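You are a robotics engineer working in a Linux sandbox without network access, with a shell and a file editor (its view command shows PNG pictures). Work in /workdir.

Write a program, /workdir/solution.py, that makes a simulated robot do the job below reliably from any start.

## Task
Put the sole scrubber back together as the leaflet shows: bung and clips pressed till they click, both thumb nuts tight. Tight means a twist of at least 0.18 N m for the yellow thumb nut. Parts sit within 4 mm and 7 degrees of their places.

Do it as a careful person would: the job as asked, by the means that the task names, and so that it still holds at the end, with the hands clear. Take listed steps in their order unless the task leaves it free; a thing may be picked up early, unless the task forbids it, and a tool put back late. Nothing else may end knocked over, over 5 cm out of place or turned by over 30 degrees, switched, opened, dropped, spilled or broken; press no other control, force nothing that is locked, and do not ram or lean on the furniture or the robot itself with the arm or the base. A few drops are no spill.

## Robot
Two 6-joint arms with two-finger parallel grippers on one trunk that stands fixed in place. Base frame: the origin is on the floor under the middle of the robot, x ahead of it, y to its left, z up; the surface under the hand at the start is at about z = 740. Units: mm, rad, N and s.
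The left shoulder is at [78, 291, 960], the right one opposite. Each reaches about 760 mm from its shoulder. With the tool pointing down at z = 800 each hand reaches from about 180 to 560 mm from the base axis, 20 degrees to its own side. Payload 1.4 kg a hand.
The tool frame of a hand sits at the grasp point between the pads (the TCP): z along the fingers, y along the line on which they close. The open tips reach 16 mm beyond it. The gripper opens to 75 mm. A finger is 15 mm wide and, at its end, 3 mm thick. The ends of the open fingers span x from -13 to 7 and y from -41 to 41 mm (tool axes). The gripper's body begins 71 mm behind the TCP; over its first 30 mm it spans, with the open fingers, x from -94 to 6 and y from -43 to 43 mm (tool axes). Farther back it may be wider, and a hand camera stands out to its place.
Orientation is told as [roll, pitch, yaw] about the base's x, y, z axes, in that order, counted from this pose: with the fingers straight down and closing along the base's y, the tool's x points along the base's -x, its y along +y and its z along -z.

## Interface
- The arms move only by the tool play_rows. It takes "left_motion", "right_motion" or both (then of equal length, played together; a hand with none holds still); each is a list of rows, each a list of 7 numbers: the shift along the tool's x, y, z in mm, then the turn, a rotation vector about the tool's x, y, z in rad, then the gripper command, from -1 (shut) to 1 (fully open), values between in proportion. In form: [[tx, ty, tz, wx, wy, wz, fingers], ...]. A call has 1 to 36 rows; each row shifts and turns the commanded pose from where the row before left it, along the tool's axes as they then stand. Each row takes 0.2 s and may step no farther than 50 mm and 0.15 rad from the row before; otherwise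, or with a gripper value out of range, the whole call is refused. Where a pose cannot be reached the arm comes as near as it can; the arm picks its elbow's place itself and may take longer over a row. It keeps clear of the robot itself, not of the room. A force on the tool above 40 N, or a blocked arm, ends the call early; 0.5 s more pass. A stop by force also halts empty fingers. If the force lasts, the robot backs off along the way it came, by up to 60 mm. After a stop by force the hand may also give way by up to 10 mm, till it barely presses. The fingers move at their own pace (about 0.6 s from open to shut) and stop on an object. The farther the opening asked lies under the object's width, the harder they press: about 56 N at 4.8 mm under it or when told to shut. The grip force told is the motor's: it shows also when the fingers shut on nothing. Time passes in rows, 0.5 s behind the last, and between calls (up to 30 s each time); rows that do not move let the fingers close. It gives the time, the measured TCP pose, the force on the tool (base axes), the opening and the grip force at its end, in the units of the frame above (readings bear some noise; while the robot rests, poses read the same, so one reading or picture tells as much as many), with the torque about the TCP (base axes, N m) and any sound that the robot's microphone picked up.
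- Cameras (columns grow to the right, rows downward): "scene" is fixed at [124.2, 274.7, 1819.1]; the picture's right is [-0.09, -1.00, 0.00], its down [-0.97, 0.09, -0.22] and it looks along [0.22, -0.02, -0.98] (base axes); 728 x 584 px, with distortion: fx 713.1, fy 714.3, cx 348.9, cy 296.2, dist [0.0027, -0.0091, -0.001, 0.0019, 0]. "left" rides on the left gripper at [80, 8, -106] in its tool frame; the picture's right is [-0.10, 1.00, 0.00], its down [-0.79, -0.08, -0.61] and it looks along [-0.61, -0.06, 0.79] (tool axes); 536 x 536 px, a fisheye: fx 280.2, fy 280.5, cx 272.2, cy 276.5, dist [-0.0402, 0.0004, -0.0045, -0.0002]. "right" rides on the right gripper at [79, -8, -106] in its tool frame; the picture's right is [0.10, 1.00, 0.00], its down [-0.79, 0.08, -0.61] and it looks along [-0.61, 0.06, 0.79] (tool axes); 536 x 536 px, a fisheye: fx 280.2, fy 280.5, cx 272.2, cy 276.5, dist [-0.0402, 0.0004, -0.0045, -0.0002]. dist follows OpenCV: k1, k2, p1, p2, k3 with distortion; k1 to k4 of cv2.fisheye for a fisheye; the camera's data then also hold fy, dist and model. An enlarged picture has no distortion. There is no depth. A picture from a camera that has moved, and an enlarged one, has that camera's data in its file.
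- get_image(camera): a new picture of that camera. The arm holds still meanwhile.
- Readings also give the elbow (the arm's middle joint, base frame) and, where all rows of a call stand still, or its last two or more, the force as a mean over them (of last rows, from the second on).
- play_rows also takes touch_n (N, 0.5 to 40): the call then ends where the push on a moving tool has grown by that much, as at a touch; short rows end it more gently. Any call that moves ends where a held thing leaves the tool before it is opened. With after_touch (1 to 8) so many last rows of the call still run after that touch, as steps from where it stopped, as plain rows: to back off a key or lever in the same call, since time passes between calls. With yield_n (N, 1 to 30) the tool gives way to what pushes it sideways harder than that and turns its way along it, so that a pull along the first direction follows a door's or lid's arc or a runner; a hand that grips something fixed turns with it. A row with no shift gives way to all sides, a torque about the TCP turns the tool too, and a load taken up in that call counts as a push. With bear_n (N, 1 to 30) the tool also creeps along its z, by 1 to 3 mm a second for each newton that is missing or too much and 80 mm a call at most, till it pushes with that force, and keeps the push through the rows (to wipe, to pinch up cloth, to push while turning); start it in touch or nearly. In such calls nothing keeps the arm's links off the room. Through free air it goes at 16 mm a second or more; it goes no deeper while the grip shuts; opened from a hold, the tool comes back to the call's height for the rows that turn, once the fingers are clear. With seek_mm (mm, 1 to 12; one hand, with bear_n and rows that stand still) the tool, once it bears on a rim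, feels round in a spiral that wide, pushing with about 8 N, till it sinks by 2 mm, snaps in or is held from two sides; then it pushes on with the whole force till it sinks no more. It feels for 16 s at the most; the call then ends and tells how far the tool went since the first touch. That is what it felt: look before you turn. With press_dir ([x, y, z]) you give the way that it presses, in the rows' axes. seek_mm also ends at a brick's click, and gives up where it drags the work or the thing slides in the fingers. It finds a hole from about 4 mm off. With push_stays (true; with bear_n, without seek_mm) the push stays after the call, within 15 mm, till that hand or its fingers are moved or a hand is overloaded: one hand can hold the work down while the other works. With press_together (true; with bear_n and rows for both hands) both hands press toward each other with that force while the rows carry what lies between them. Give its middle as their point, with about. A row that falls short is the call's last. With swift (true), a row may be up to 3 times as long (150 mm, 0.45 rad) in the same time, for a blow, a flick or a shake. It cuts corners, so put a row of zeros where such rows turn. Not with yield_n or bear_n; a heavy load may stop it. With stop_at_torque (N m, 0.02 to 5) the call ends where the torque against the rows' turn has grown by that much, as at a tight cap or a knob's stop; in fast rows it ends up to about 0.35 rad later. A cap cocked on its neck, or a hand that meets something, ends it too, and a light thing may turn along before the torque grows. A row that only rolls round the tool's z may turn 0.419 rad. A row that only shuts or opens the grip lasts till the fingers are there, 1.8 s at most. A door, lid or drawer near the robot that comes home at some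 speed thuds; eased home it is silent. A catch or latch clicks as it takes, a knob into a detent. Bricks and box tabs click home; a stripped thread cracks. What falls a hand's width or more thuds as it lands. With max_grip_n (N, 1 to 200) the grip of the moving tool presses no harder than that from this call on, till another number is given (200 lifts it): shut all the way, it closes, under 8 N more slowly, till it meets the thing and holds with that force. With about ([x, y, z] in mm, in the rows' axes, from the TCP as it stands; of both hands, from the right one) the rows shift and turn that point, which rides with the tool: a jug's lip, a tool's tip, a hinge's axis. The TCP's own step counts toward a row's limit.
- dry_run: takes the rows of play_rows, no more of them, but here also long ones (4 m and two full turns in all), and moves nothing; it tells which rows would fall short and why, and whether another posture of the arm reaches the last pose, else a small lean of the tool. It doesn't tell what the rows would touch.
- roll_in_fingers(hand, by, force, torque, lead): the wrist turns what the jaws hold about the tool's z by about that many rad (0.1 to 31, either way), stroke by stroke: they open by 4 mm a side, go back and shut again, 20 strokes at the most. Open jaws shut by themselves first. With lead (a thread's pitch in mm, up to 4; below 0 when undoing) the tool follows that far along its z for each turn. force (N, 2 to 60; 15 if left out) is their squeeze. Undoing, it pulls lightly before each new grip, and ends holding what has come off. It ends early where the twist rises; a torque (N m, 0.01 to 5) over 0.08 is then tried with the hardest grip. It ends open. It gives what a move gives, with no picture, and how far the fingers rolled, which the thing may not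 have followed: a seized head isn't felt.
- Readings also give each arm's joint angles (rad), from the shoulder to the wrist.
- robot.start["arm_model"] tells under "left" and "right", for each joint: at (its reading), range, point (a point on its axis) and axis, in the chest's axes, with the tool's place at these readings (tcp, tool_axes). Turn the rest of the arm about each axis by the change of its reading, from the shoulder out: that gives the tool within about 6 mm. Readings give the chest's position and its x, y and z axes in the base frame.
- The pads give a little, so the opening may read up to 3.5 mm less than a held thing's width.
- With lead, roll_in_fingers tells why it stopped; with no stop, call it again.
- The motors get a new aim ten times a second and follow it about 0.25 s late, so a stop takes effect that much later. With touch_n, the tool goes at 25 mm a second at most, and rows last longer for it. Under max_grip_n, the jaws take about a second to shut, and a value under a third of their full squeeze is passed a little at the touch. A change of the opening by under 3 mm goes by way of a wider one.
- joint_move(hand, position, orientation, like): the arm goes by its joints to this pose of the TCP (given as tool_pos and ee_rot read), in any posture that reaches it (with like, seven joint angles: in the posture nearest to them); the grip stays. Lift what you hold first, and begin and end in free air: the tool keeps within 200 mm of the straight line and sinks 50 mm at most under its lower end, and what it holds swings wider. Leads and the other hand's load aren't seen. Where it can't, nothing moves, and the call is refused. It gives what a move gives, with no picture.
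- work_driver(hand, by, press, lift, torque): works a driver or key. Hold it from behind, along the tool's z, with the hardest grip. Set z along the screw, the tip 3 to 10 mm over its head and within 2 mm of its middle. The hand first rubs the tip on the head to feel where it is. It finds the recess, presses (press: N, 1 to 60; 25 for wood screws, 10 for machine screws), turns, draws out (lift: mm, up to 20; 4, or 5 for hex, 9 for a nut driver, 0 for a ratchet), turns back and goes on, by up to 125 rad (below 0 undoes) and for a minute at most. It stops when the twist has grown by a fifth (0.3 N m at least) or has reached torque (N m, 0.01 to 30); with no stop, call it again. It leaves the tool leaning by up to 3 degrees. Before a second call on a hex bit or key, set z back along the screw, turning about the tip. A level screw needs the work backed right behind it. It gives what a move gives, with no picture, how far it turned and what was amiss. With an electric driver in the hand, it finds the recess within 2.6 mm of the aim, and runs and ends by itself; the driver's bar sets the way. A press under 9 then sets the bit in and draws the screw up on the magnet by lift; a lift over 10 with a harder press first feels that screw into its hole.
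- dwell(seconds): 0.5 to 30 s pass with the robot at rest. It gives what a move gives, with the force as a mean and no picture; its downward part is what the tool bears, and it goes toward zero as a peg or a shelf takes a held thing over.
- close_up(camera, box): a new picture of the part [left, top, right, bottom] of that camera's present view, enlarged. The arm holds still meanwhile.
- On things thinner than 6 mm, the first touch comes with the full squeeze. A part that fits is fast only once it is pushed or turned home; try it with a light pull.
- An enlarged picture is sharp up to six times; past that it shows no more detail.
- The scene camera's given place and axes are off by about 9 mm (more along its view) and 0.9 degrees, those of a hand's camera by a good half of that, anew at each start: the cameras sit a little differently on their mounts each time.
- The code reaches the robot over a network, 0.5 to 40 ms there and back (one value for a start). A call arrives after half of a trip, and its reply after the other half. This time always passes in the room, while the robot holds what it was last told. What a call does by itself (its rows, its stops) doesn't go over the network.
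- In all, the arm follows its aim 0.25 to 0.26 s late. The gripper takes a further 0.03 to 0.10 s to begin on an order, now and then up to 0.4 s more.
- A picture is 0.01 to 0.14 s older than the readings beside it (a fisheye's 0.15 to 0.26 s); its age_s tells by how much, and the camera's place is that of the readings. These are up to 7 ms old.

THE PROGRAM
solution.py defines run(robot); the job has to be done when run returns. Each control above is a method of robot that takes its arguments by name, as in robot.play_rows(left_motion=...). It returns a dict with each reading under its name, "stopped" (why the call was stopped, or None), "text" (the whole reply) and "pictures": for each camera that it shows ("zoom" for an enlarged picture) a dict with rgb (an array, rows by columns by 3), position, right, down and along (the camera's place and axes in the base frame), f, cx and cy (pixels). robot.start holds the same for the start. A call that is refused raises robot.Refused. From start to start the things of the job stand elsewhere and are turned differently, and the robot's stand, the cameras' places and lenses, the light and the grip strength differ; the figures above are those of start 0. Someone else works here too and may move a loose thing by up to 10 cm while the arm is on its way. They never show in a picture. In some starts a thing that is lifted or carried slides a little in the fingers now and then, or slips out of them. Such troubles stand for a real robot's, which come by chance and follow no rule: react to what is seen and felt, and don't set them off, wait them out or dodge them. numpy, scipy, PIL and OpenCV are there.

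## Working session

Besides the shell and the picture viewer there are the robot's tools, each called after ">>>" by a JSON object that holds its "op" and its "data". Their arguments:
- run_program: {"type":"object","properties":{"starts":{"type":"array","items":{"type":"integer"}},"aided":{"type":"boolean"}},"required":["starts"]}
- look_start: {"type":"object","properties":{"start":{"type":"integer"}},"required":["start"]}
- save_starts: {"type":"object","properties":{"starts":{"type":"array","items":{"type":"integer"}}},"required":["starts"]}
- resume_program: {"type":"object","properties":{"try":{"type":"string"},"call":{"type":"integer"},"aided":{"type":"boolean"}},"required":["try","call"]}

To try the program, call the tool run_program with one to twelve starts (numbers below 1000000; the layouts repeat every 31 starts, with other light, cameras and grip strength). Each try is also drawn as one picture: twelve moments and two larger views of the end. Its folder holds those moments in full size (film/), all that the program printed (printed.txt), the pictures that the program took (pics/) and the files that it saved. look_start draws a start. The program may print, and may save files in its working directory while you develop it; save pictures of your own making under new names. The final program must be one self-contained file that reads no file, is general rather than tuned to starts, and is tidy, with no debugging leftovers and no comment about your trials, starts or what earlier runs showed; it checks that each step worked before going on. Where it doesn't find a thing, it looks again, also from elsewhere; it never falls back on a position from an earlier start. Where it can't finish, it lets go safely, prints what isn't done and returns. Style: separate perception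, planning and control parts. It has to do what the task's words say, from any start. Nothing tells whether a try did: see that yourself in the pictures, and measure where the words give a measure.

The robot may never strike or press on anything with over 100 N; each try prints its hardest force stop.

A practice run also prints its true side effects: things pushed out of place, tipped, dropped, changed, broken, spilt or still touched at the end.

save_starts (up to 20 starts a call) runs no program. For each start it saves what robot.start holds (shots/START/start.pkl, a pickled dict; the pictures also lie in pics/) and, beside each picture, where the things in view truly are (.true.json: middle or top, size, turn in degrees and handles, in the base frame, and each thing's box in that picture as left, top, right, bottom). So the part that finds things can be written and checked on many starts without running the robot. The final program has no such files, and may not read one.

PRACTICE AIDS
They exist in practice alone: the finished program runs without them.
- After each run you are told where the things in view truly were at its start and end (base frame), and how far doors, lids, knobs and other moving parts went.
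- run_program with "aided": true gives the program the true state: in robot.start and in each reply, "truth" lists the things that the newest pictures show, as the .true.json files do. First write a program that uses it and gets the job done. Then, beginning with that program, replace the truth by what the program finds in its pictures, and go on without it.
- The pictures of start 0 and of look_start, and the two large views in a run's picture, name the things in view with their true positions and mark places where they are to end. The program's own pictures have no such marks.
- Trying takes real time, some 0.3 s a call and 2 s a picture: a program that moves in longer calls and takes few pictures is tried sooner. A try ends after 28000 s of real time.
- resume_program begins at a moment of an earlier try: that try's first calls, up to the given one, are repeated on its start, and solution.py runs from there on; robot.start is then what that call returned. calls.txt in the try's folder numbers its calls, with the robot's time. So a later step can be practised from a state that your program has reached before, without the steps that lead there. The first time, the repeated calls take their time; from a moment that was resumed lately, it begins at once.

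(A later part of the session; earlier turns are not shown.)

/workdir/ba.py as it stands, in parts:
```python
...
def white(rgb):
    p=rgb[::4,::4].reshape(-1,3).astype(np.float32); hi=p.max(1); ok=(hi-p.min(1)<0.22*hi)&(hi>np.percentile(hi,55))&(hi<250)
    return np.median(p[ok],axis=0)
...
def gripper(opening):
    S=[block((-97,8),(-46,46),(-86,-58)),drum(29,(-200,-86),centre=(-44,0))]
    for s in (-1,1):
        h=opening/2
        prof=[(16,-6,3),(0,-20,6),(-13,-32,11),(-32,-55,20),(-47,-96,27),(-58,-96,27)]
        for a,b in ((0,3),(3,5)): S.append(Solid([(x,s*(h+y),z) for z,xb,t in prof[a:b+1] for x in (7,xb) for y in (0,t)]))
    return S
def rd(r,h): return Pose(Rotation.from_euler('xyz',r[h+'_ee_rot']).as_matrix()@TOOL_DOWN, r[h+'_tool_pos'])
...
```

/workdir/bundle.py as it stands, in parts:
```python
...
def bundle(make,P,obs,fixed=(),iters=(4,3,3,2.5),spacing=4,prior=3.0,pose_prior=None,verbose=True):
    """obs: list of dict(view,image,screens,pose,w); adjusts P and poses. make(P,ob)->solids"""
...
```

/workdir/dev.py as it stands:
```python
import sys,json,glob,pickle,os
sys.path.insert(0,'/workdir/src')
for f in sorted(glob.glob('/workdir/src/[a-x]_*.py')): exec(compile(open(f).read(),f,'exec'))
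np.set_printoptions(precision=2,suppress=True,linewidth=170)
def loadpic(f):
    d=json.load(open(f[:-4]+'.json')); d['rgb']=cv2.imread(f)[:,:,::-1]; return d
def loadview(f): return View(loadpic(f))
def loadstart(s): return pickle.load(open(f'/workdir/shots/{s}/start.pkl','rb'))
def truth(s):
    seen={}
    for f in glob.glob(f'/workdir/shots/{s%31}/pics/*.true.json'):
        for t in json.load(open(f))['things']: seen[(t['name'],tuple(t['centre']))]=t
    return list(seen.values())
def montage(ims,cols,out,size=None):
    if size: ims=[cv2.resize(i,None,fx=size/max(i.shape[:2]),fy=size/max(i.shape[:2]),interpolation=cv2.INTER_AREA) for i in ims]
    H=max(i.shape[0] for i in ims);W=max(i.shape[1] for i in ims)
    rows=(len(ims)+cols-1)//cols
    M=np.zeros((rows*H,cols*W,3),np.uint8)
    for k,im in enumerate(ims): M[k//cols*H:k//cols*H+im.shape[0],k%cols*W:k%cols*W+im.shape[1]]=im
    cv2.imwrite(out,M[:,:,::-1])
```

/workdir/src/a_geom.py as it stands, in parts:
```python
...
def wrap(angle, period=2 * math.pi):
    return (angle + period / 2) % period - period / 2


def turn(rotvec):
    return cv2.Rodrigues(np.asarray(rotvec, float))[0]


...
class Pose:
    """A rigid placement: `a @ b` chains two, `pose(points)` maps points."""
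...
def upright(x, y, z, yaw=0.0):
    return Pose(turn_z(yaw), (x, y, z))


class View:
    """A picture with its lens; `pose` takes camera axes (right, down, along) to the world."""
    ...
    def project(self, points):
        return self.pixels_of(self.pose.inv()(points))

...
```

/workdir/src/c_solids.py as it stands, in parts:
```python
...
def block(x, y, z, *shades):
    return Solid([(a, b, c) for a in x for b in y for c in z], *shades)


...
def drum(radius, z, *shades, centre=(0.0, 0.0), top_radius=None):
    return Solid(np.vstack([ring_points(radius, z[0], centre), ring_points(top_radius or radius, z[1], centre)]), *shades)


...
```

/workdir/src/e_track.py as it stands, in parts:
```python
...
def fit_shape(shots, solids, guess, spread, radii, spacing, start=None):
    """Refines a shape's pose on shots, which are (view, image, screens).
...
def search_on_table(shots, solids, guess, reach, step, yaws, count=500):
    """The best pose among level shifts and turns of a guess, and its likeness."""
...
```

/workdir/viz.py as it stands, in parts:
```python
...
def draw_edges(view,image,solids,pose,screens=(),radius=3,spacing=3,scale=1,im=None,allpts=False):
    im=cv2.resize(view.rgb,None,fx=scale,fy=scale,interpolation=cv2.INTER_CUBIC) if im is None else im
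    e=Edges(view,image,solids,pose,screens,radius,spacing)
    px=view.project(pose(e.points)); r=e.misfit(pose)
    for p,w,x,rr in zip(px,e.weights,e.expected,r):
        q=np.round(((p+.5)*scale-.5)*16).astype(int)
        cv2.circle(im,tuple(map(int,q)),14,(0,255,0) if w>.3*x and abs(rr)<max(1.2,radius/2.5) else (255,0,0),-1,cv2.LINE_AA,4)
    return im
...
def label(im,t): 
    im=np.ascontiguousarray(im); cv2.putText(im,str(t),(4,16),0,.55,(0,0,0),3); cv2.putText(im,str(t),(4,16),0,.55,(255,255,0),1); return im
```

View /workdir/tmp/leaf.png

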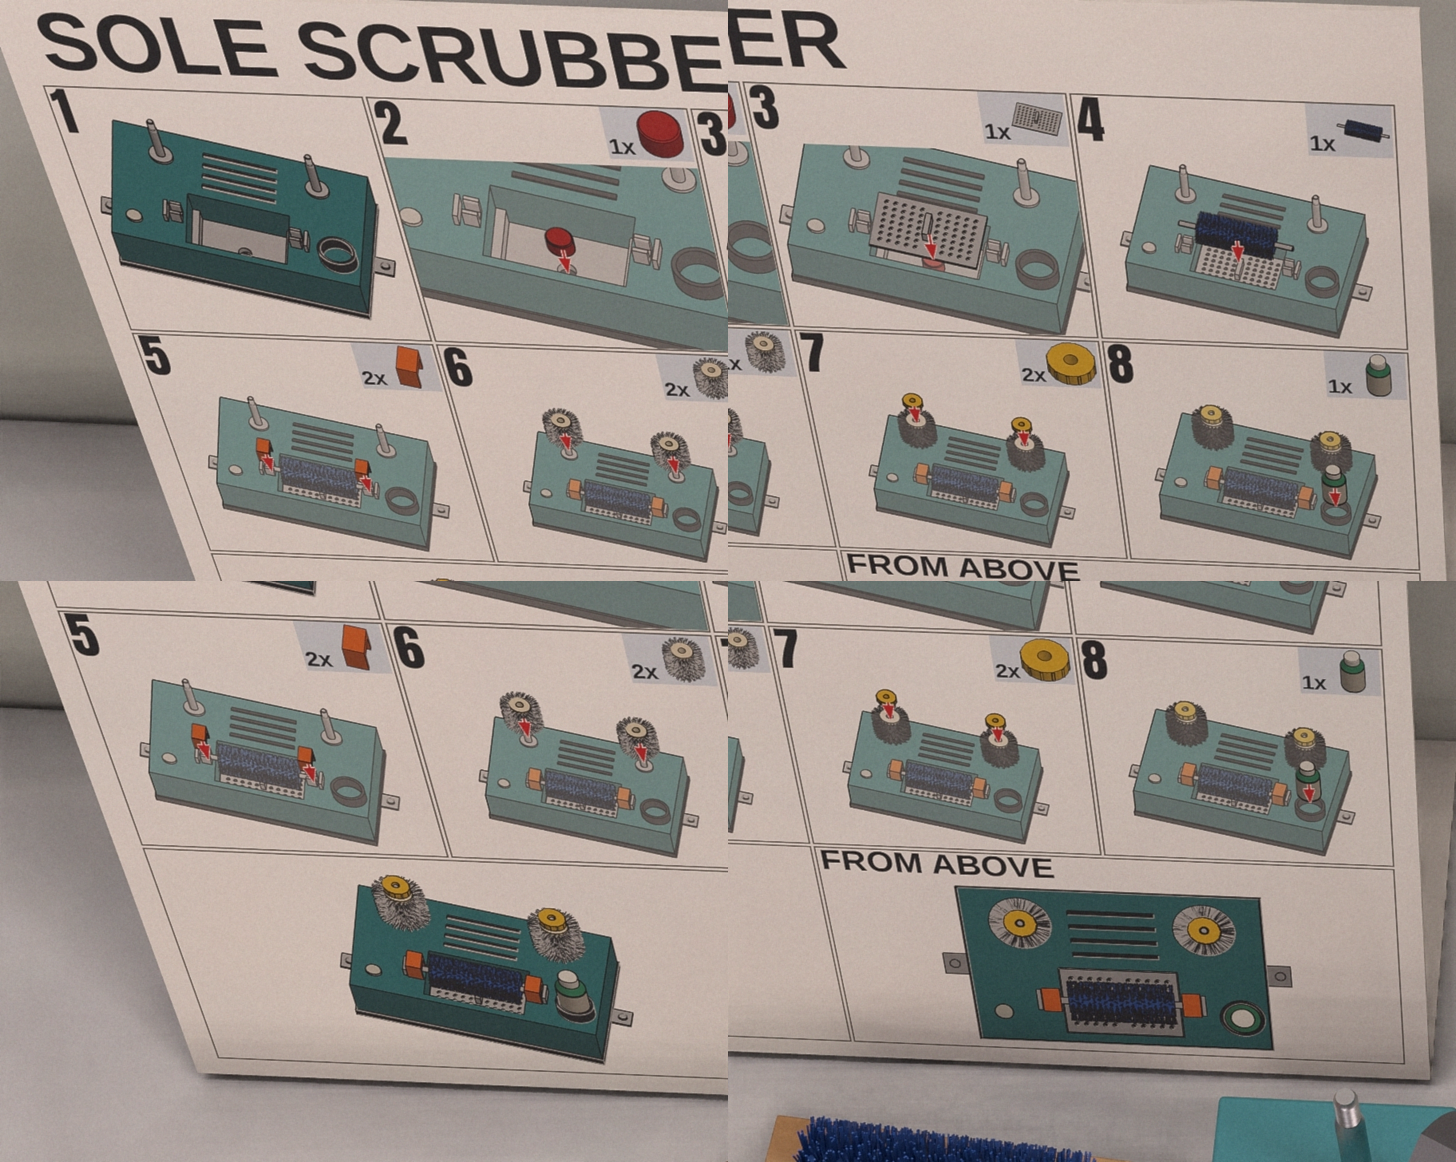

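```bash
cd /workdir && cat > t9.py <<'E'
from ba import *
L=pickle.load(open('runs/007_start4/log.pkl','rb'))['log']
for i,l in enumerate(L): print(i,l['tag'],l['pic']['rgb'].shape,end='; ')
z=[label(l['pic']['rgb'].copy(),f"{i} {l['tag']}") for i,l in enumerate(L) if l['tag'].endswith('_z')]
montage(z[:20],5,'tmp/a.png',330); montage(z[20:],5,'tmp/b.png',330)
print(L[5]['r']['text'])
E
python3 t9.py
```

```text
0 grip (581, 728, 3); 1 grip (581, 728, 3); 2 grip (581, 728, 3); 3 grip (581, 728, 3); 4 bung (536, 536, 3); 5 bung_z (536, 536, 3); 6 bung (536, 536, 3); 7 bung_z (536, 536, 3); 8 bung (536, 536, 3); 9 bung_z (536, 536, 3); 10 bung (536, 536, 3); 11 bung_z (536, 536, 3); 12 sieve (536, 536, 3); 13 sieve_z (536, 536, 3); 14 sieve (536, 536, 3); 15 sieve_z (536, 536, 3); 16 sieve (536, 536, 3); 17 sieve_z (536, 536, 3); 18 sieve (536, 536, 3); 19 sieve_z (536, 536, 3); 20 roller (536, 536, 3); 21 roller_z (536, 536, 3); 22 roller (536, 536, 3); 23 roller_z (536, 536, 3); 24 roller (536, 536, 3); 25 roller_z (536, 536, 3); 26 roller (536, 536, 3); 27 roller_z (536, 536, 3); 28 nut (536, 536, 3); 29 nut_z (536, 536, 3); 30 nut (536, 536, 3); 31 nut_z (536, 536, 3); 32 nut (536, 536, 3); 33 nut_z (536, 536, 3); 34 nut (536, 536, 3); 35 nut_z (536, 536, 3); 36 clip (536, 536, 3); 37 clip_z (536, 536, 3); 38 clip (536, 536, 3); 39 clip_z (536, 536, 3); 40 clip (536, 536, 3); 41 clip_z (536, 536, 3); 42 clip (536, 536, 3); 43 clip_z (536, 536, 3); 44 bottle (536, 536, 3); 45 bottle_z (536, 536, 3); 46 bottle (536, 536, 3); 47 bottle_z (536, 536, 3); 48 bottle (536, 536, 3); 49 bottle_z (536, 536, 3); 50 bottle (536, 536, 3); 51 bottle_z (536, 536, 3); 52 brush (536, 536, 3); 53 brush_z (536, 536, 3); 54 bear (536, 536, 3); 55 bear_z (536, 536, 3); 56 bear (536, 536, 3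); 57 bear_z (536, 536, 3); 58 bear (536, 536, 3); 59 bear_z (536, 536, 3); 60 bear (536, 536, 3); 61 bear_z (536, 536, 3); time_s: 22.9
left_tool_pos: [445.8, 357.0, 841.0]
left_ee_rot: [0.005, -0.012, 0.15]
left_force: [-0.7, -0.5, 1.1]
left_mean force: [0.03, -0.2, 0.87]
left_moment: [0.0, 0.01, 0.02]
left_opening: 75.1
left_grasp_force: 0.1
left_joint angles: [-0.145, 0.707, 0.0, 1.422, 1.0, 1.576, 0.005]
left_elbow: [249.1, 328.1, 1161.1]
right_tool_pos: [169.1, -559.1, 1001.2]
right_ee_rot: [-0.003, -0.003, -1.098]
right_force: [-1.5, 2.4, 0.3]
right_mean force: [-0.59, 1.74, -1.07]
right_moment: [0.04, -0.01, 0.01]
right_opening: 75.1
right_grasp_force: 0.1
right_joint angles: [-1.161, 0.202, 0.0, 1.517, 1.419, 1.574, -0.063]
right_elbow: [89.1, -366.9, 1219.1]
left joints allow a turn about the tool's z of: [2.094, -2.094]
chest position: [0.2, 0.1, 959.9]
chest axes: [[1.0, 0.0, 0.0], [0.0, 1.0, 0.0], [0.0, 0.0, 1.0]]
```

View /workdir/tmp/a.png

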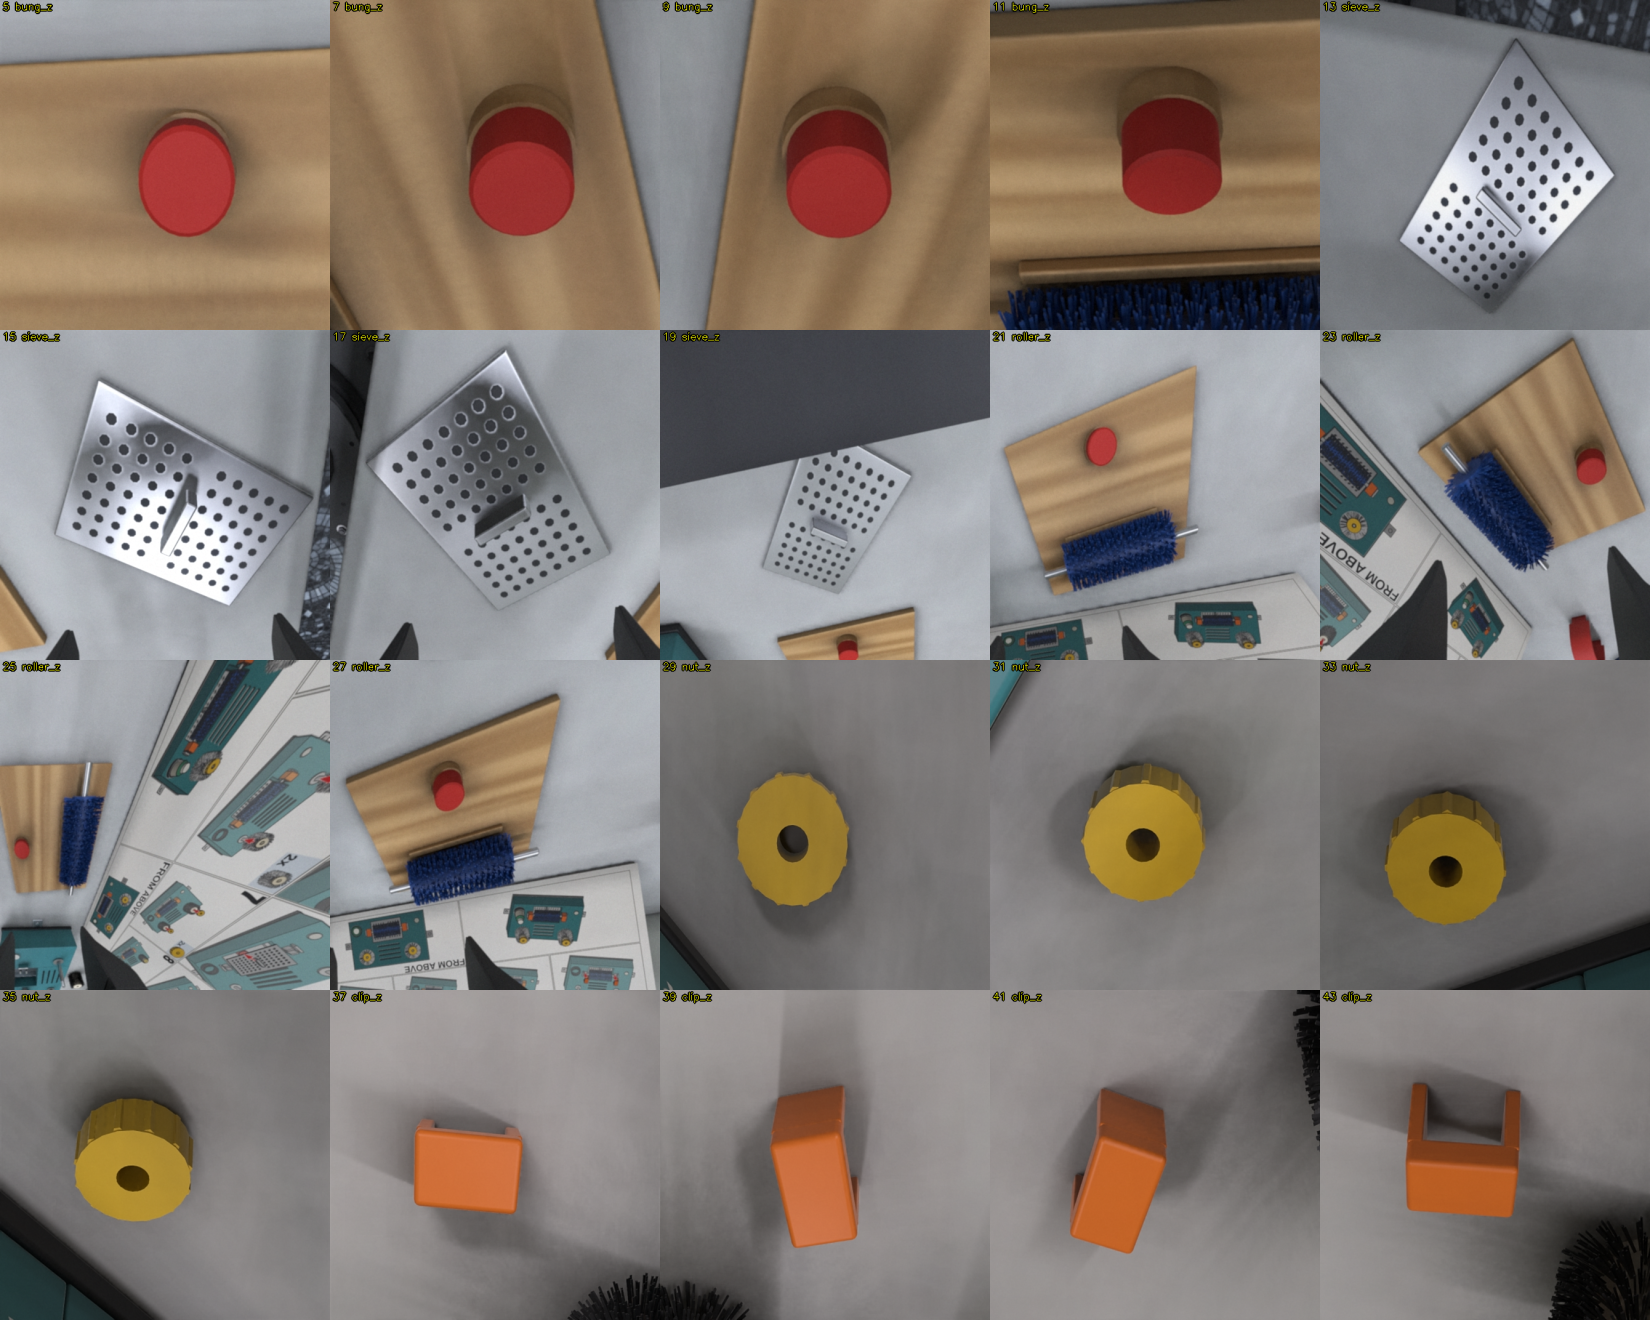

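View /workdir/tmp/b.png

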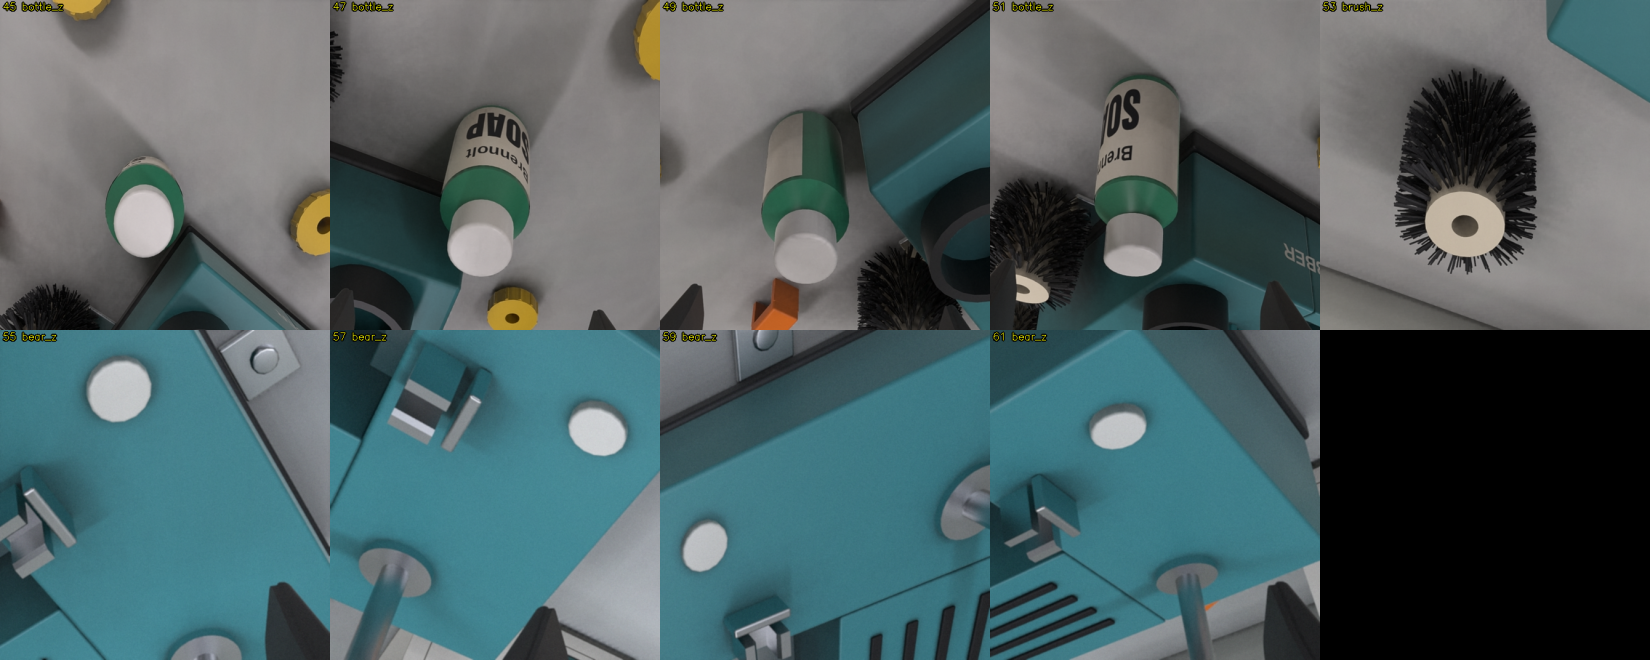

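```bash
cd /workdir && cat > t10.py <<'E'
from ba import *
import colorsys
S={}; W=[]
def hsv(c):
    return cv2.cvtColor(c.astype(np.float32)[None],cv2.COLOR_RGB2HSV)[0]
rng={'yellow thumb nut':(30,70),'orange axle clip':(8,40),'red drain bung':(-25,15),'blue roller brush':(200,260),'green soap bottle':(120,170)}
for s in range(31):
    for cam in ('scene','left','right'):
        f=glob.glob(f'shots/{s}/pics/*_{cam}.png')[0]; v=loadview(f); w=white(v.rgb); W.append(w)
        for t in json.load(open(f[:-4]+'.true.json'))['things']:
            if 'box' not in t: continue
            l,tp,r,b=t['box']; c=(v.rgb[max(tp,0):b,max(l,0):r].reshape(-1,3)/w)
            if len(c)<20: continue
            h=hsv(c); 
            if t['name'] in rng:
                a,b_=rng[t['name']]; hh=(h[:,0]-a)%360+a; ok=(hh<b_)&(h[:,1]>.35)&(h[:,2]>.12)
                if 'bung' in t['name']: ok&=h[:,1]>.5
                if ok.sum()>15:
                    ch=(h[:,1]*h[:,2])[ok]; top=ch>np.percentile(ch,60)
                    S.setdefault(t['name'],[]).append([np.median(hh[ok][top]),np.median(h[ok,1][top]),np.median(h[ok,2][top]),np.median(ch[top]),np.median(hh[ok][~top]),np.median(h[ok,1][~top])])
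            else: S.setdefault(t['name'],[]).append([0,0,np.percentile(h[:,2],20),np.percentile(h[:,2],95),0,0])
for k,a in S.items():
    a=np.array(a); print(k,len(a)); print(np.percentile(a,[0,5,50,95,100],axis=0).T)
W=np.array(W); print(np.percentile(W.mean(1),[0,5,50,95,100]),np.percentile(W/W[:,1:2],[0,5,50,95,100],axis=0))
E
python3 t10.py; python3 - <<'E'
from dev import *
for s in (0,4,13,15,20):
    print(s,[(t['name'],t['centre'],t['size'],t['yaw']) for t in truth(s) if not any(k in t['name'] for k in ('nut','clip','side brush','bottle','bung','roller','sieve'))])
E
```

```text
steel sieve 82
[[0.   0.   0.   0.   0.  ]
 [0.   0.   0.   0.   0.  ]
 [0.27 0.54 0.98 1.13 1.19]
 [0.95 1.07 1.5  1.76 1.85]
 [0.   0.   0.   0.   0.  ]
 [0.   0.   0.   0.   0.  ]]
blue roller brush 77
[[220.59 221.24 222.14 223.25 224.46]
 [  0.55   0.65   0.7    0.74   0.74]
 [  0.34   0.36   0.42   0.53   0.61]
 [  0.22   0.25   0.29   0.34   0.42]
 [222.13 222.51 223.59 224.62 226.2 ]
 [  0.52   0.6    0.67   0.72   0.77]]
green soap bottle 82
[[151.73 154.33 156.18 157.38 158.21]
 [  0.44   0.46   0.5    0.53   0.56]
 [  0.36   0.53   0.66   0.77   0.92]
 [  0.19   0.26   0.33   0.39   0.42]
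 [149.1  151.61 155.05 157.38 158.97]
 [  0.38   0.39   0.43   0.48   0.54]]
black side brush 170
[[0.   0.   0.   0.   0.  ]
 [0.   0.   0.   0.   0.  ]
 [0.07 0.1  0.16 0.38 1.13]
 [0.6  0.96 1.28 1.49 1.94]
 [0.   0.   0.   0.   0.  ]
 [0.   0.   0.   0.   0.  ]]
red drain bung 73
[[ 0.59  0.88  1.75  5.    7.29]
 [ 0.65  0.67  0.7   0.73  0.74]
 [ 0.91  0.98  1.08  1.17  1.52]
 [ 0.59  0.66  0.75  0.82  1.05]
 [ 1.82  3.61  6.2   8.86 10.19]
 [ 0.65  0.67  0.73  0.81  0.83]]
orange axle clip 153
[[17.78 19.97 22.08 23.46 25.51]
 [ 0.53  0.61  0.72  0.77  0.8 ]
 [ 0.88  1.01  1.22  1.5   1.84]
 [ 0.51  0.68  0.86  1.    1.3 ]
 [15.9  18.14 19.93 21.38 22.23]
 [ 0.41  0.49  0.58  0.66  0.74]]
yellow thumb nut 157
[[42.6  43.29 45.03 45.71 48.48]
 [ 0.56  0.62  0.72  0.76  0.77]
 [ 0.85  1.06  1.24  1.48  1.74]
 [ 0.62  0.68  0.87  1.04  1.21]
 [41.19 42.19 43.85 44.7  45.46]
 [ 0.45  0.52  0.62  0.67  0.71]]
wooden draining board 59
[[0.   0.   0.   0.   0.  ]
 [0.   0.   0.   0.   0.  ]
 [0.26 0.28 0.54 0.68 0.77]
 [1.   1.01 1.1  1.24 1.31]
 [0.   0.   0.   0.   0.  ]
 [0.   0.   0.   0.   0.  ]]
leaflet 32
[[0.   0.   0.   0.   0.  ]
 [0.   0.   0.   0.   0.  ]
 [0.21 0.22 0.43 0.7  0.74]
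 [1.03 1.12 1.22 1.35 1.51]
 [0.   0.   0.   0.   0.  ]
 [0.   0.   0.   0.   0.  ]]
red instep strap 8
[[0.   0.   0.   0.   0.  ]
 [0.   0.   0.   0.   0.  ]
 [0.29 0.35 0.6  0.93 1.07]
 [1.03 1.07 1.26 1.35 1.36]
 [0.   0.   0.   0.   0.  ]
 [0.   0.   0.   0.   0.  ]]
left cork footbed 9
[[0.   0.   0.   0.   0.  ]
 [0.   0.   0.   0.   0.  ]
 [0.49 0.52 0.85 0.97 1.01]
 [1.1  1.11 1.17 1.28 1.29]
 [0.   0.   0.   0.   0.  ]
 [0.   0.   0.   0.   0.  ]]
right sandal sole 2
[[0.   0.   0.   0.   0.  ]
 [0.   0.   0.   0.   0.  ]
 [0.7  0.72 0.84 0.96 0.97]
 [1.07 1.08 1.16 1.25 1.25]
 [0.   0.   0.   0.   0.  ]
 [0.   0.   0.   0.   0.  ]]
[100.67 122.53 158.67 185.4  217.  ] [[0.89 1.   0.93]
 [0.93 1.   0.95]
 [0.99 1.   1.  ]
 [1.05 1.   1.06]
 [1.06 1.   1.11]]
0 []
4 [('wooden draining board', [436.0, 353.0, 748.0], [150.0, 140.0, 16.0], -84.0), ('leaflet', [617.0, 361.0, 883.0], [420.0, 145.0, 287.0], -90.0)]
13 [('wooden draining board', [342.0, 626.0, 748.0], [150.0, 140.0, 16.0], -83.0)]
15 []
20 [('wooden draining board', [371.0, 442.0, 748.0], [150.0, 140.0, 16.0], -83.0), ('leaflet', [557.0, 409.0, 883.0], [420.0, 145.0, 287.0], -91.0)]
```

```bash
cd /workdir && cat > t11.py <<'E'
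from ba import *
from bundle import bundle
L=pickle.load(open('runs/007_start4/log.pkl','rb'))['log']
def tint(v,w,hue,width,full):
    h,s,val=cv2.split(cv2.cvtColor((v.rgb/w).astype(np.float32),cv2.COLOR_RGB2HSV))
    return s*val/full*np.clip(2-np.abs(wrap(h-hue,360))/width*2+1,0,1)
def darkness(v,w): return 1-np.clip(v.rgb.max(2)/w.mean()/.9,0,1).astype(np.float32)
def nut(P,o): return [drum(P['r'],(0,P['h']),1,.6),drum(P['hole'],(P['h']-.5,P['h']+.05),.25,.25)]
def bung(P,o): return [drum(P['r'],(P['s'],P['h']),1,.6)]
def clip(P,o):
    x=(-P['x'],P['x']); return [block(x,(-P['y'],P['y']),(P['b'],P['h']),1,.65)]+[block(x,(s*P['i'],s*P['y']),(0,P['b']),.65,.65) for s in(-1,1)]
def bottle(P,o): return [drum(P['r'],(0,P['f']),.7,.7),drum(P['r'],(P['f'],P['l']),0,0),drum(P['r'],(P['l'],P['s']),1,1),drum(P['r'],(P['s'],P['n']),1,1,top_radius=P['t']),drum(P['c'],(P['n'],85),0,0)]
def cap(P,o): return [drum(P['r'],(0,P['s']),nan,nan),drum(P['c'],(P['n'],P['h']),0,0),drum(P['r'],(P['s'],P['n']),1,1,top_radius=P['t'])]
def brush(P,o): return [drum(P['r'],(P['b'],55),0,.6),drum(P['hole'],(54.5,55.05),.6,.6),drum(P['R'],(P['a'],P['b']),1,1)]
cases=dict(nut=(range(29,36,2),(286,-40,740),nut,dict(r=14.6,h=16,hole=4.1),('h',),lambda v,w:tint(v,w,45,10,.85)),
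 bung=(range(5,12,2),(389,349,749),bung,dict(r=11,h=22,s=8),('h','r'),lambda v,w:tint(v,w,3,12,.75)),
 clip=(range(37,44,2),(396,-204,740),clip,dict(x=8.5,y=14,h=27,b=15,i=10.5),('y',),lambda v,w:tint(v,w,21,10,.85)),
 bottle=(range(45,52,2),(334,-127,740),bottle,dict(r=17,f=4,l=58,s=61,n=69,t=11,c=11),('r',),lambda v,w:tint(v,w,155,14,.3)),
 brush=([53],(587,-86,740),brush,dict(r=14,hole=5,R=26,a=4,b=51),('r',),darkness))
ims=[]
for name,(idx,c,make,P,fixed,feat) in cases.items():
    obs=[]; S=make(P,None)
    for i in idx:
        v=View(L[i]['pic']); w=white(L[i-1]['pic']['rgb']); F=feat(v,w); scr=[(gripper(75),rd(L[i]['r'],L[i]['hand']))]
        g,sc=search_on_table([(v,F,scr)],S,upright(*c),24,2,np.radians(np.arange(0,180,10)) if name=='clip' else [0])
        p,q,cov=fit_shape([(v,F,scr)],S,g,[.06]*3+[10]*3,(30,20,12,8,6),1)
        print(name,i,round(sc,2),round(q,2),p.p,np.degrees(p.R[:,2]),np.sqrt(np.diag(cov))[3:])
        obs.append(dict(view=v,image=F,screens=scr,pose=p,rs=2,prior=[300]*3+[1e-2]*3))
    P=bundle(make,P,obs,fixed=fixed,spacing=1,verbose=False); S=make(P,None)
    ims+=[draw_edges(o['view'],o['image'],S,o['pose'],radius=6,spacing=1) for o in obs]
montage(ims,6,'tmp/a.png',300)
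E
python3 t11.py
```

```text
nut 29 0.86 0.84 [291.27 -47.35 747.12] [-0.1  -0.06 57.3 ] [0.78 0.77 0.9 ]
nut 31 0.9 0.75 [290.48 -42.19 742.96] [ 0.95  0.45 57.29] [0.53 0.66 1.1 ]
nut 33 0.86 0.75 [284.63 -50.58 743.21] [ 0.91  1.55 57.27] [0.82 0.49 1.22]
nut 35 0.9 0.74 [289.3  -48.51 740.19] [ 0.82  1.28 57.28] [0.76 0.84 1.08]
r=15.70(0.32), hole=4.48(0.09)
bung 5 0.88 0.88 [386.76 353.11 744.69] [-0.07  0.07 57.3 ] [1.2  1.1  0.96]
bung 7 0.87 0.99 [383.24 351.48 740.8 ] [ 1.84  0.19 57.27] [0.24 0.4  0.55]
bung 9 0.88 0.98 [391.29 348.18 740.74] [ 1.27 -0.98 57.27] [0.25 0.37 0.53]
bung 11 0.84 0.93 [389.93 353.18 738.78] [ 1.54 -0.68 57.27] [0.76 0.24 0.57]
s=7.96(0.09)
clip 37 0.92 0.93 [ 396.69 -211.37  735.22] [-0.4  -0.32 57.29] [1.29 1.35 0.91]
clip 39 0.88 0.97 [ 396.37 -201.    731.73] [ 2.24 -0.56 57.25] [0.25 0.35 0.82]
clip 41 0.9 0.96 [ 390.26 -214.53  731.17] [ 1.59  1.93 57.24] [0.31 0.38 0.79]
clip 43 0.78 0.87 [ 400.04 -209.17  730.45] [ 0.07  1.14 57.28] [0.62 0.22 0.62]
x=8.57(0.02), h=26.62(0.15), b=18.26(0.97), i=10.28(0.06)
bottle 45 0.73 0.7 [ 338.21 -132.38  738.61] [-1.02 -0.8  57.28] [0.64 0.53 0.58]
bottle 47 0.9 0.77 [ 335.37 -125.58  735.36] [ 1.16  0.39 57.28] [0.56 0.33 0.72]
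bottle 49 0.77 0.69 [ 331.2  -137.7   733.94] [ 2.21  0.57 57.25] [0.39 0.83 0.94]
bottle 51 0.88 0.65 [ 332.14 -137.1   744.35] [-1.9  -0.64 57.26] [0.94 0.62 1.69]
f=2.21(0.11), l=56.64(0.52), s=58.21(0.44), n=69.20(0.56), t=11.37(0.06), c=11.33(0.03)
brush 53 0.78 0.33 [578.16 -98.04 749.97] [-0.76  0.07 57.29] [0.58 0.47 0.86]
hole=4.53(0.06), R=24.55(0.11), a=10.15(0.48), b=52.32(0.15)
```

View /workdir/tmp/a.png

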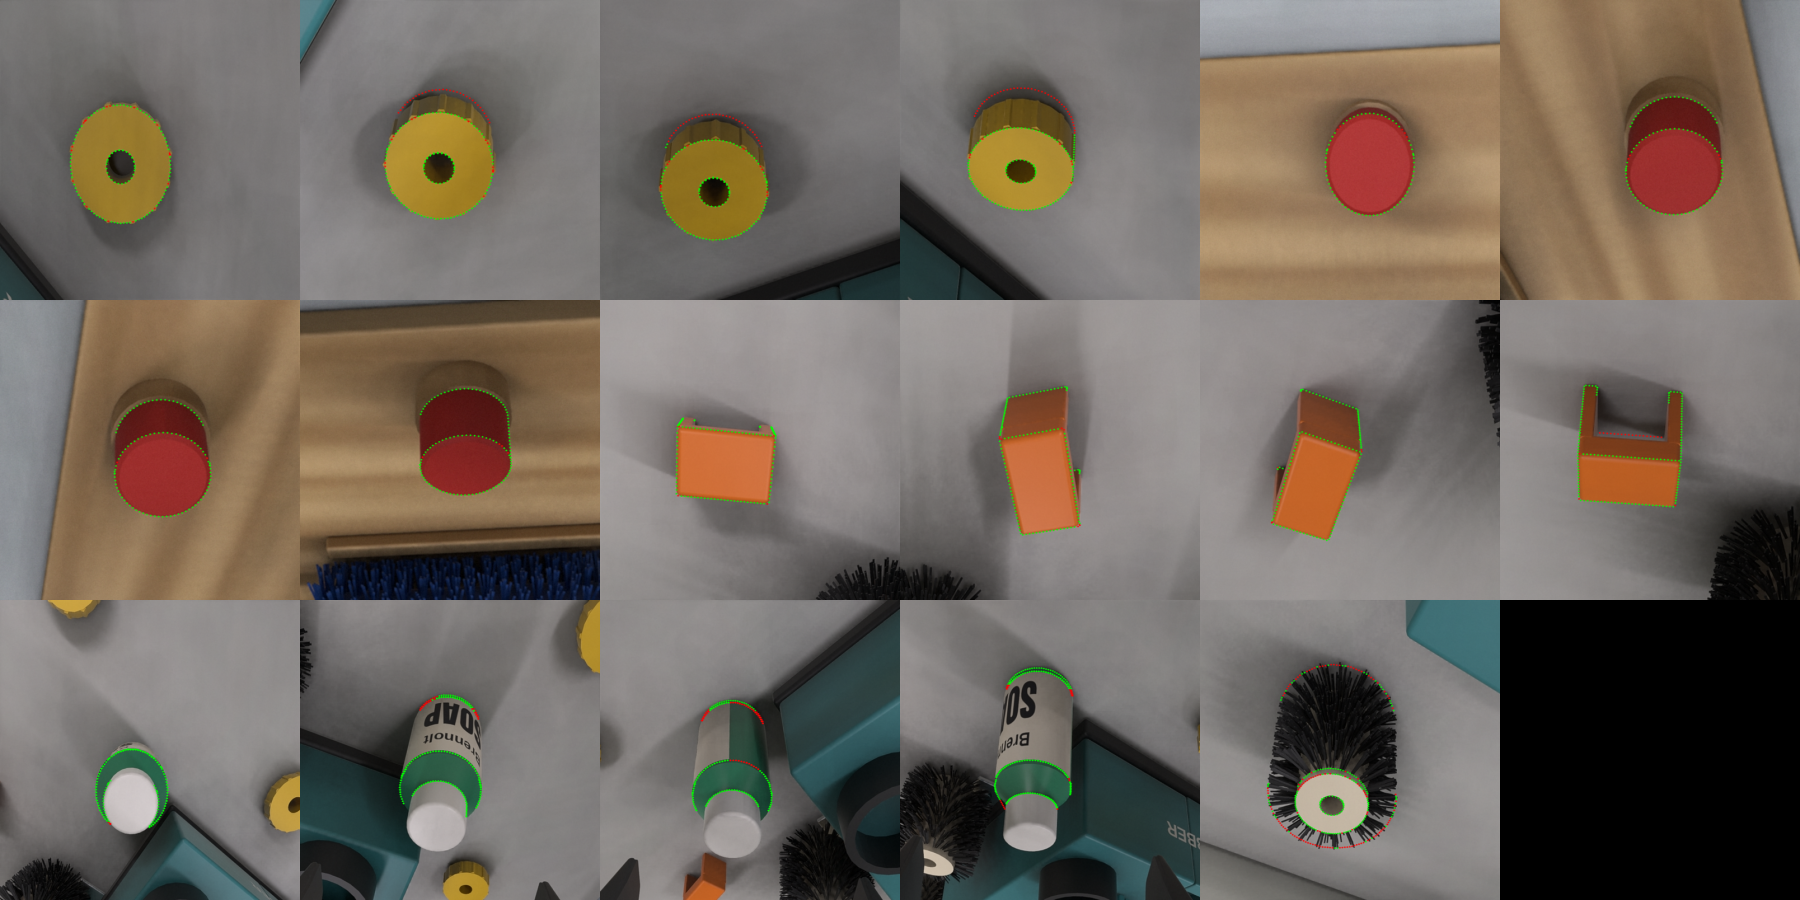

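```bash
cd /workdir && cat > t12.py <<'E'
from ba import *
L=pickle.load(open('runs/007_start4/log.pkl','rb'))['log']
def rect(v,pose,half,res):
    x,y=np.meshgrid(np.arange(-half[0],half[0],1/res),np.arange(half[1],-half[1],-1/res))
    px=v.project(pose(np.stack([x,y,0*x],-1))).astype(np.float32)
    im=cv2.remap(v.rgb,px[...,0],px[...,1],cv2.INTER_CUBIC)
    return im
def gridon(im,half,res,st):
    for k in np.arange(0,half[0],st):
        for s in(-1,1): cv2.line(im,(int((half[0]+s*k)*res),0),(int((half[0]+s*k)*res),8 if k%(5*st) else 16),(255,0,0),1)
    for k in np.arange(0,half[1],st):
        for s in(-1,1): cv2.line(im,(0,int((half[1]+s*k)*res)),(8 if k%(5*st) else 16,int((half[1]+s*k)*res)),(255,0,0),1)
    return im
T={t['name']:t for t in truth(4)}
ims=[]
t=T['steel sieve']; print(t)
for i in (13,15): ims.append(gridon(rect(View(L[i]['pic']),upright(*t['centre'][:2],742,math.radians(t['yaw'])),(80,60),5),(80,60),5,10))
t=T['blue roller brush']; print(t)
for i in (21,25): ims.append(gridon(rect(View(L[i]['pic']),upright(*t['centre'],math.radians(t['yaw'])),(100,60),4),(100,60),4,10))
montage(ims,2,'tmp/a.png')
E
python3 t12.py
```

```text
{'name': 'steel sieve', 'centre': [260.0, 345.0, 748.0], 'size': [110.0, 76.0, 16.0], 'yaw': -34.0, 'tilt': 0, 'foot_top_z': [740.0, 756.0], 'box': [365, 66, 466, 172]}
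{'name': 'blue roller brush', 'centre': [469.0, 357.0, 771.0], 'size': [149.0, 47.0, 47.0], 'yaw': -84.0, 'tilt': 0, 'foot_top_z': [748.0, 795.0], 'box': [373, 226, 452, 266]}
```

View /workdir/tmp/a.png

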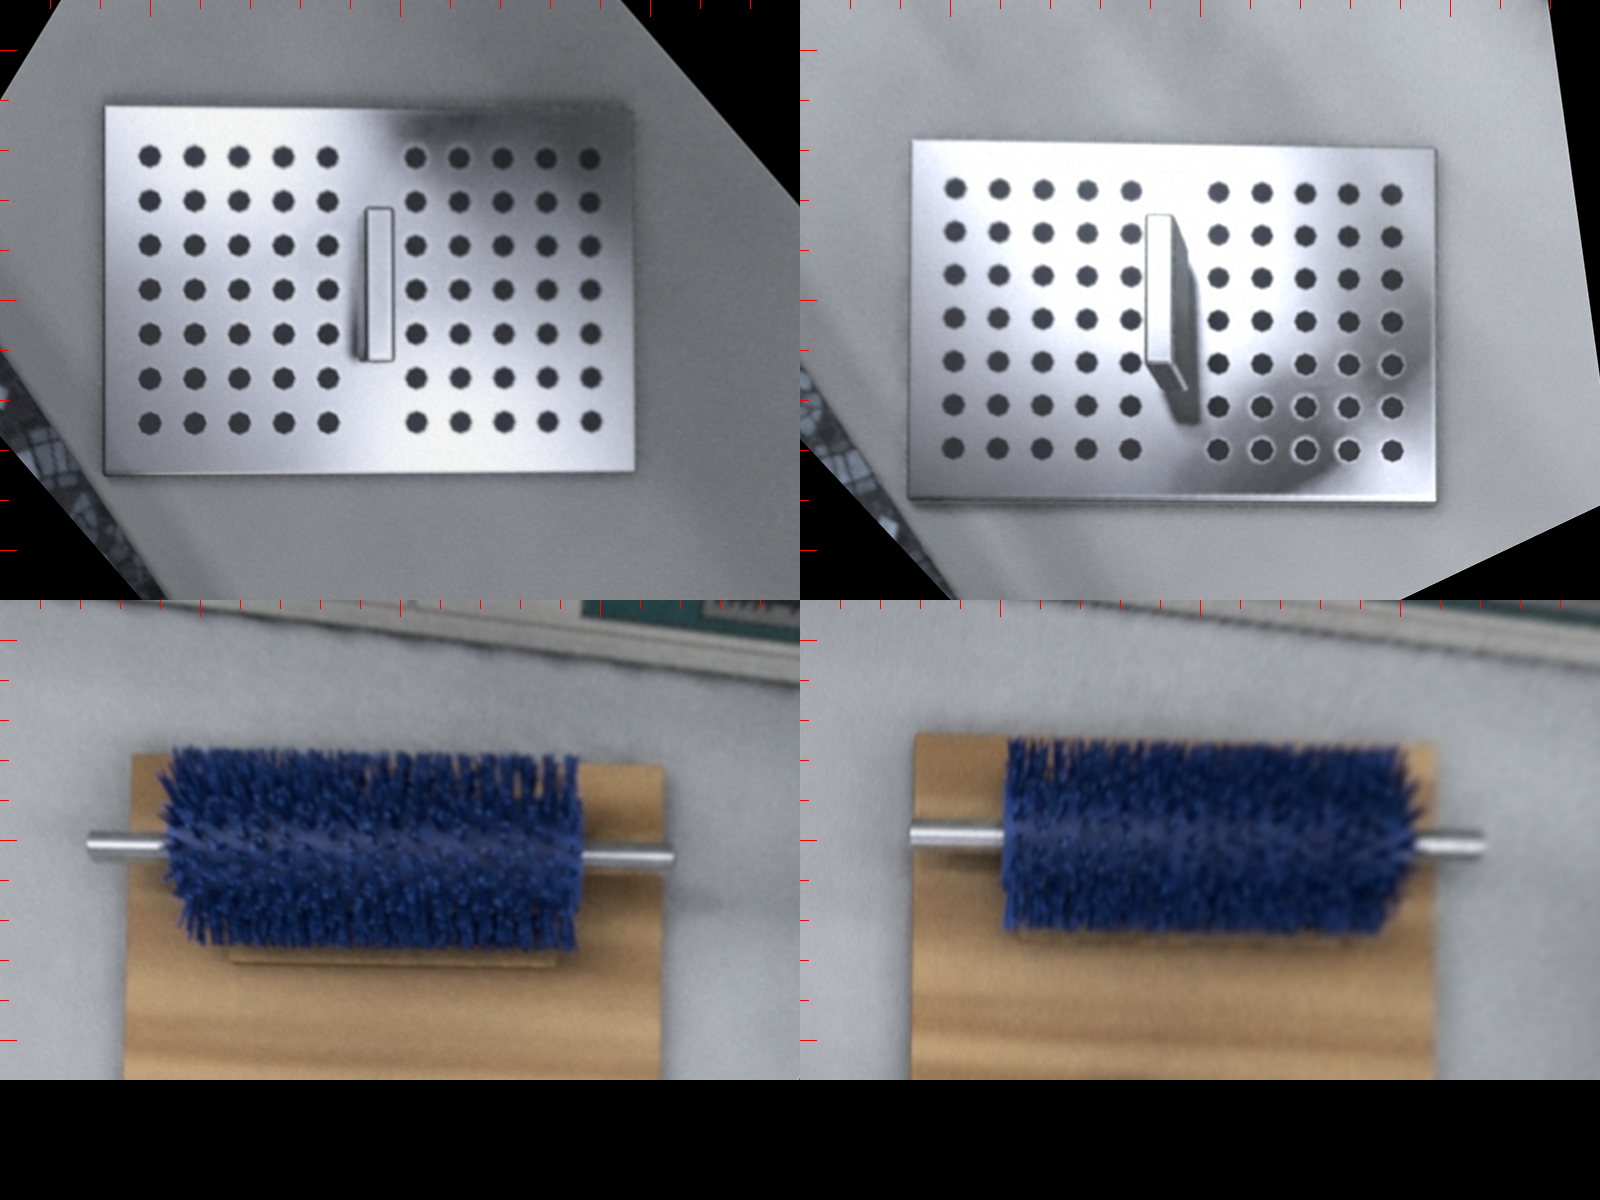

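```bash
cd /workdir && cat > t13.py <<'E'
from ba import *
def rect(v,pose,xs,ys,res):
    x,y=np.meshgrid(np.arange(*xs,1/res),np.arange(ys[1],ys[0],-1/res))
    px=v.project(pose(np.stack([x,y,0*x],-1))).astype(np.float32)
    return cv2.remap(v.rgb,px[...,0],px[...,1],cv2.INTER_CUBIC)
ims=[]
for s in range(31):
    t=[t for t in truth(s) if t['name']=='leaflet']
    if not t: continue
    t=t[0]; print(s,t['centre'],t['size'],t['yaw'],t['tilt'],end=' | ')
    v=loadview(glob.glob(f'shots/{s}/pics/*_scene.png')[0])
    P=upright(*t['centre'],math.radians(t['yaw']))@Pose(turn([math.atan2(287,145),0,0]))
    ims.append(label(rect(v,P,(-240,240),(-190,190),.85),s))
montage(ims[:16],4,'tmp/a.png')
E
python3 t13.py
```

```text
1 [557.0, 281.0, 883.0] [420.0, 145.0, 287.0] -88.0 0 | 2 [315.0, 757.0, 883.0] [420.0, 145.0, 287.0] -45.0 0 | 4 [617.0, 361.0, 883.0] [420.0, 145.0, 287.0] -90.0 0 | 9 [616.0, 326.0, 883.0] [420.0, 145.0, 287.0] -89.0 0 | 12 [606.0, 457.0, 883.0] [420.0, 145.0, 287.0] -92.0 0 | 19 [660.0, 158.0, 883.0] [420.0, 145.0, 287.0] -88.0 0 | 20 [557.0, 409.0, 883.0] [420.0, 145.0, 287.0] -91.0 0 | 21 [612.0, 307.0, 883.0] [420.0, 145.0, 287.0] -92.0 0 | 23 [656.0, 253.0, 883.0] [420.0, 145.0, 287.0] -88.0 0 | 27 [670.0, 445.0, 883.0] [420.0, 145.0, 287.0] -90.0 0 | 30 [604.0, 252.0, 883.0] [420.0, 145.0, 287.0] -89.0 0 | 
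```

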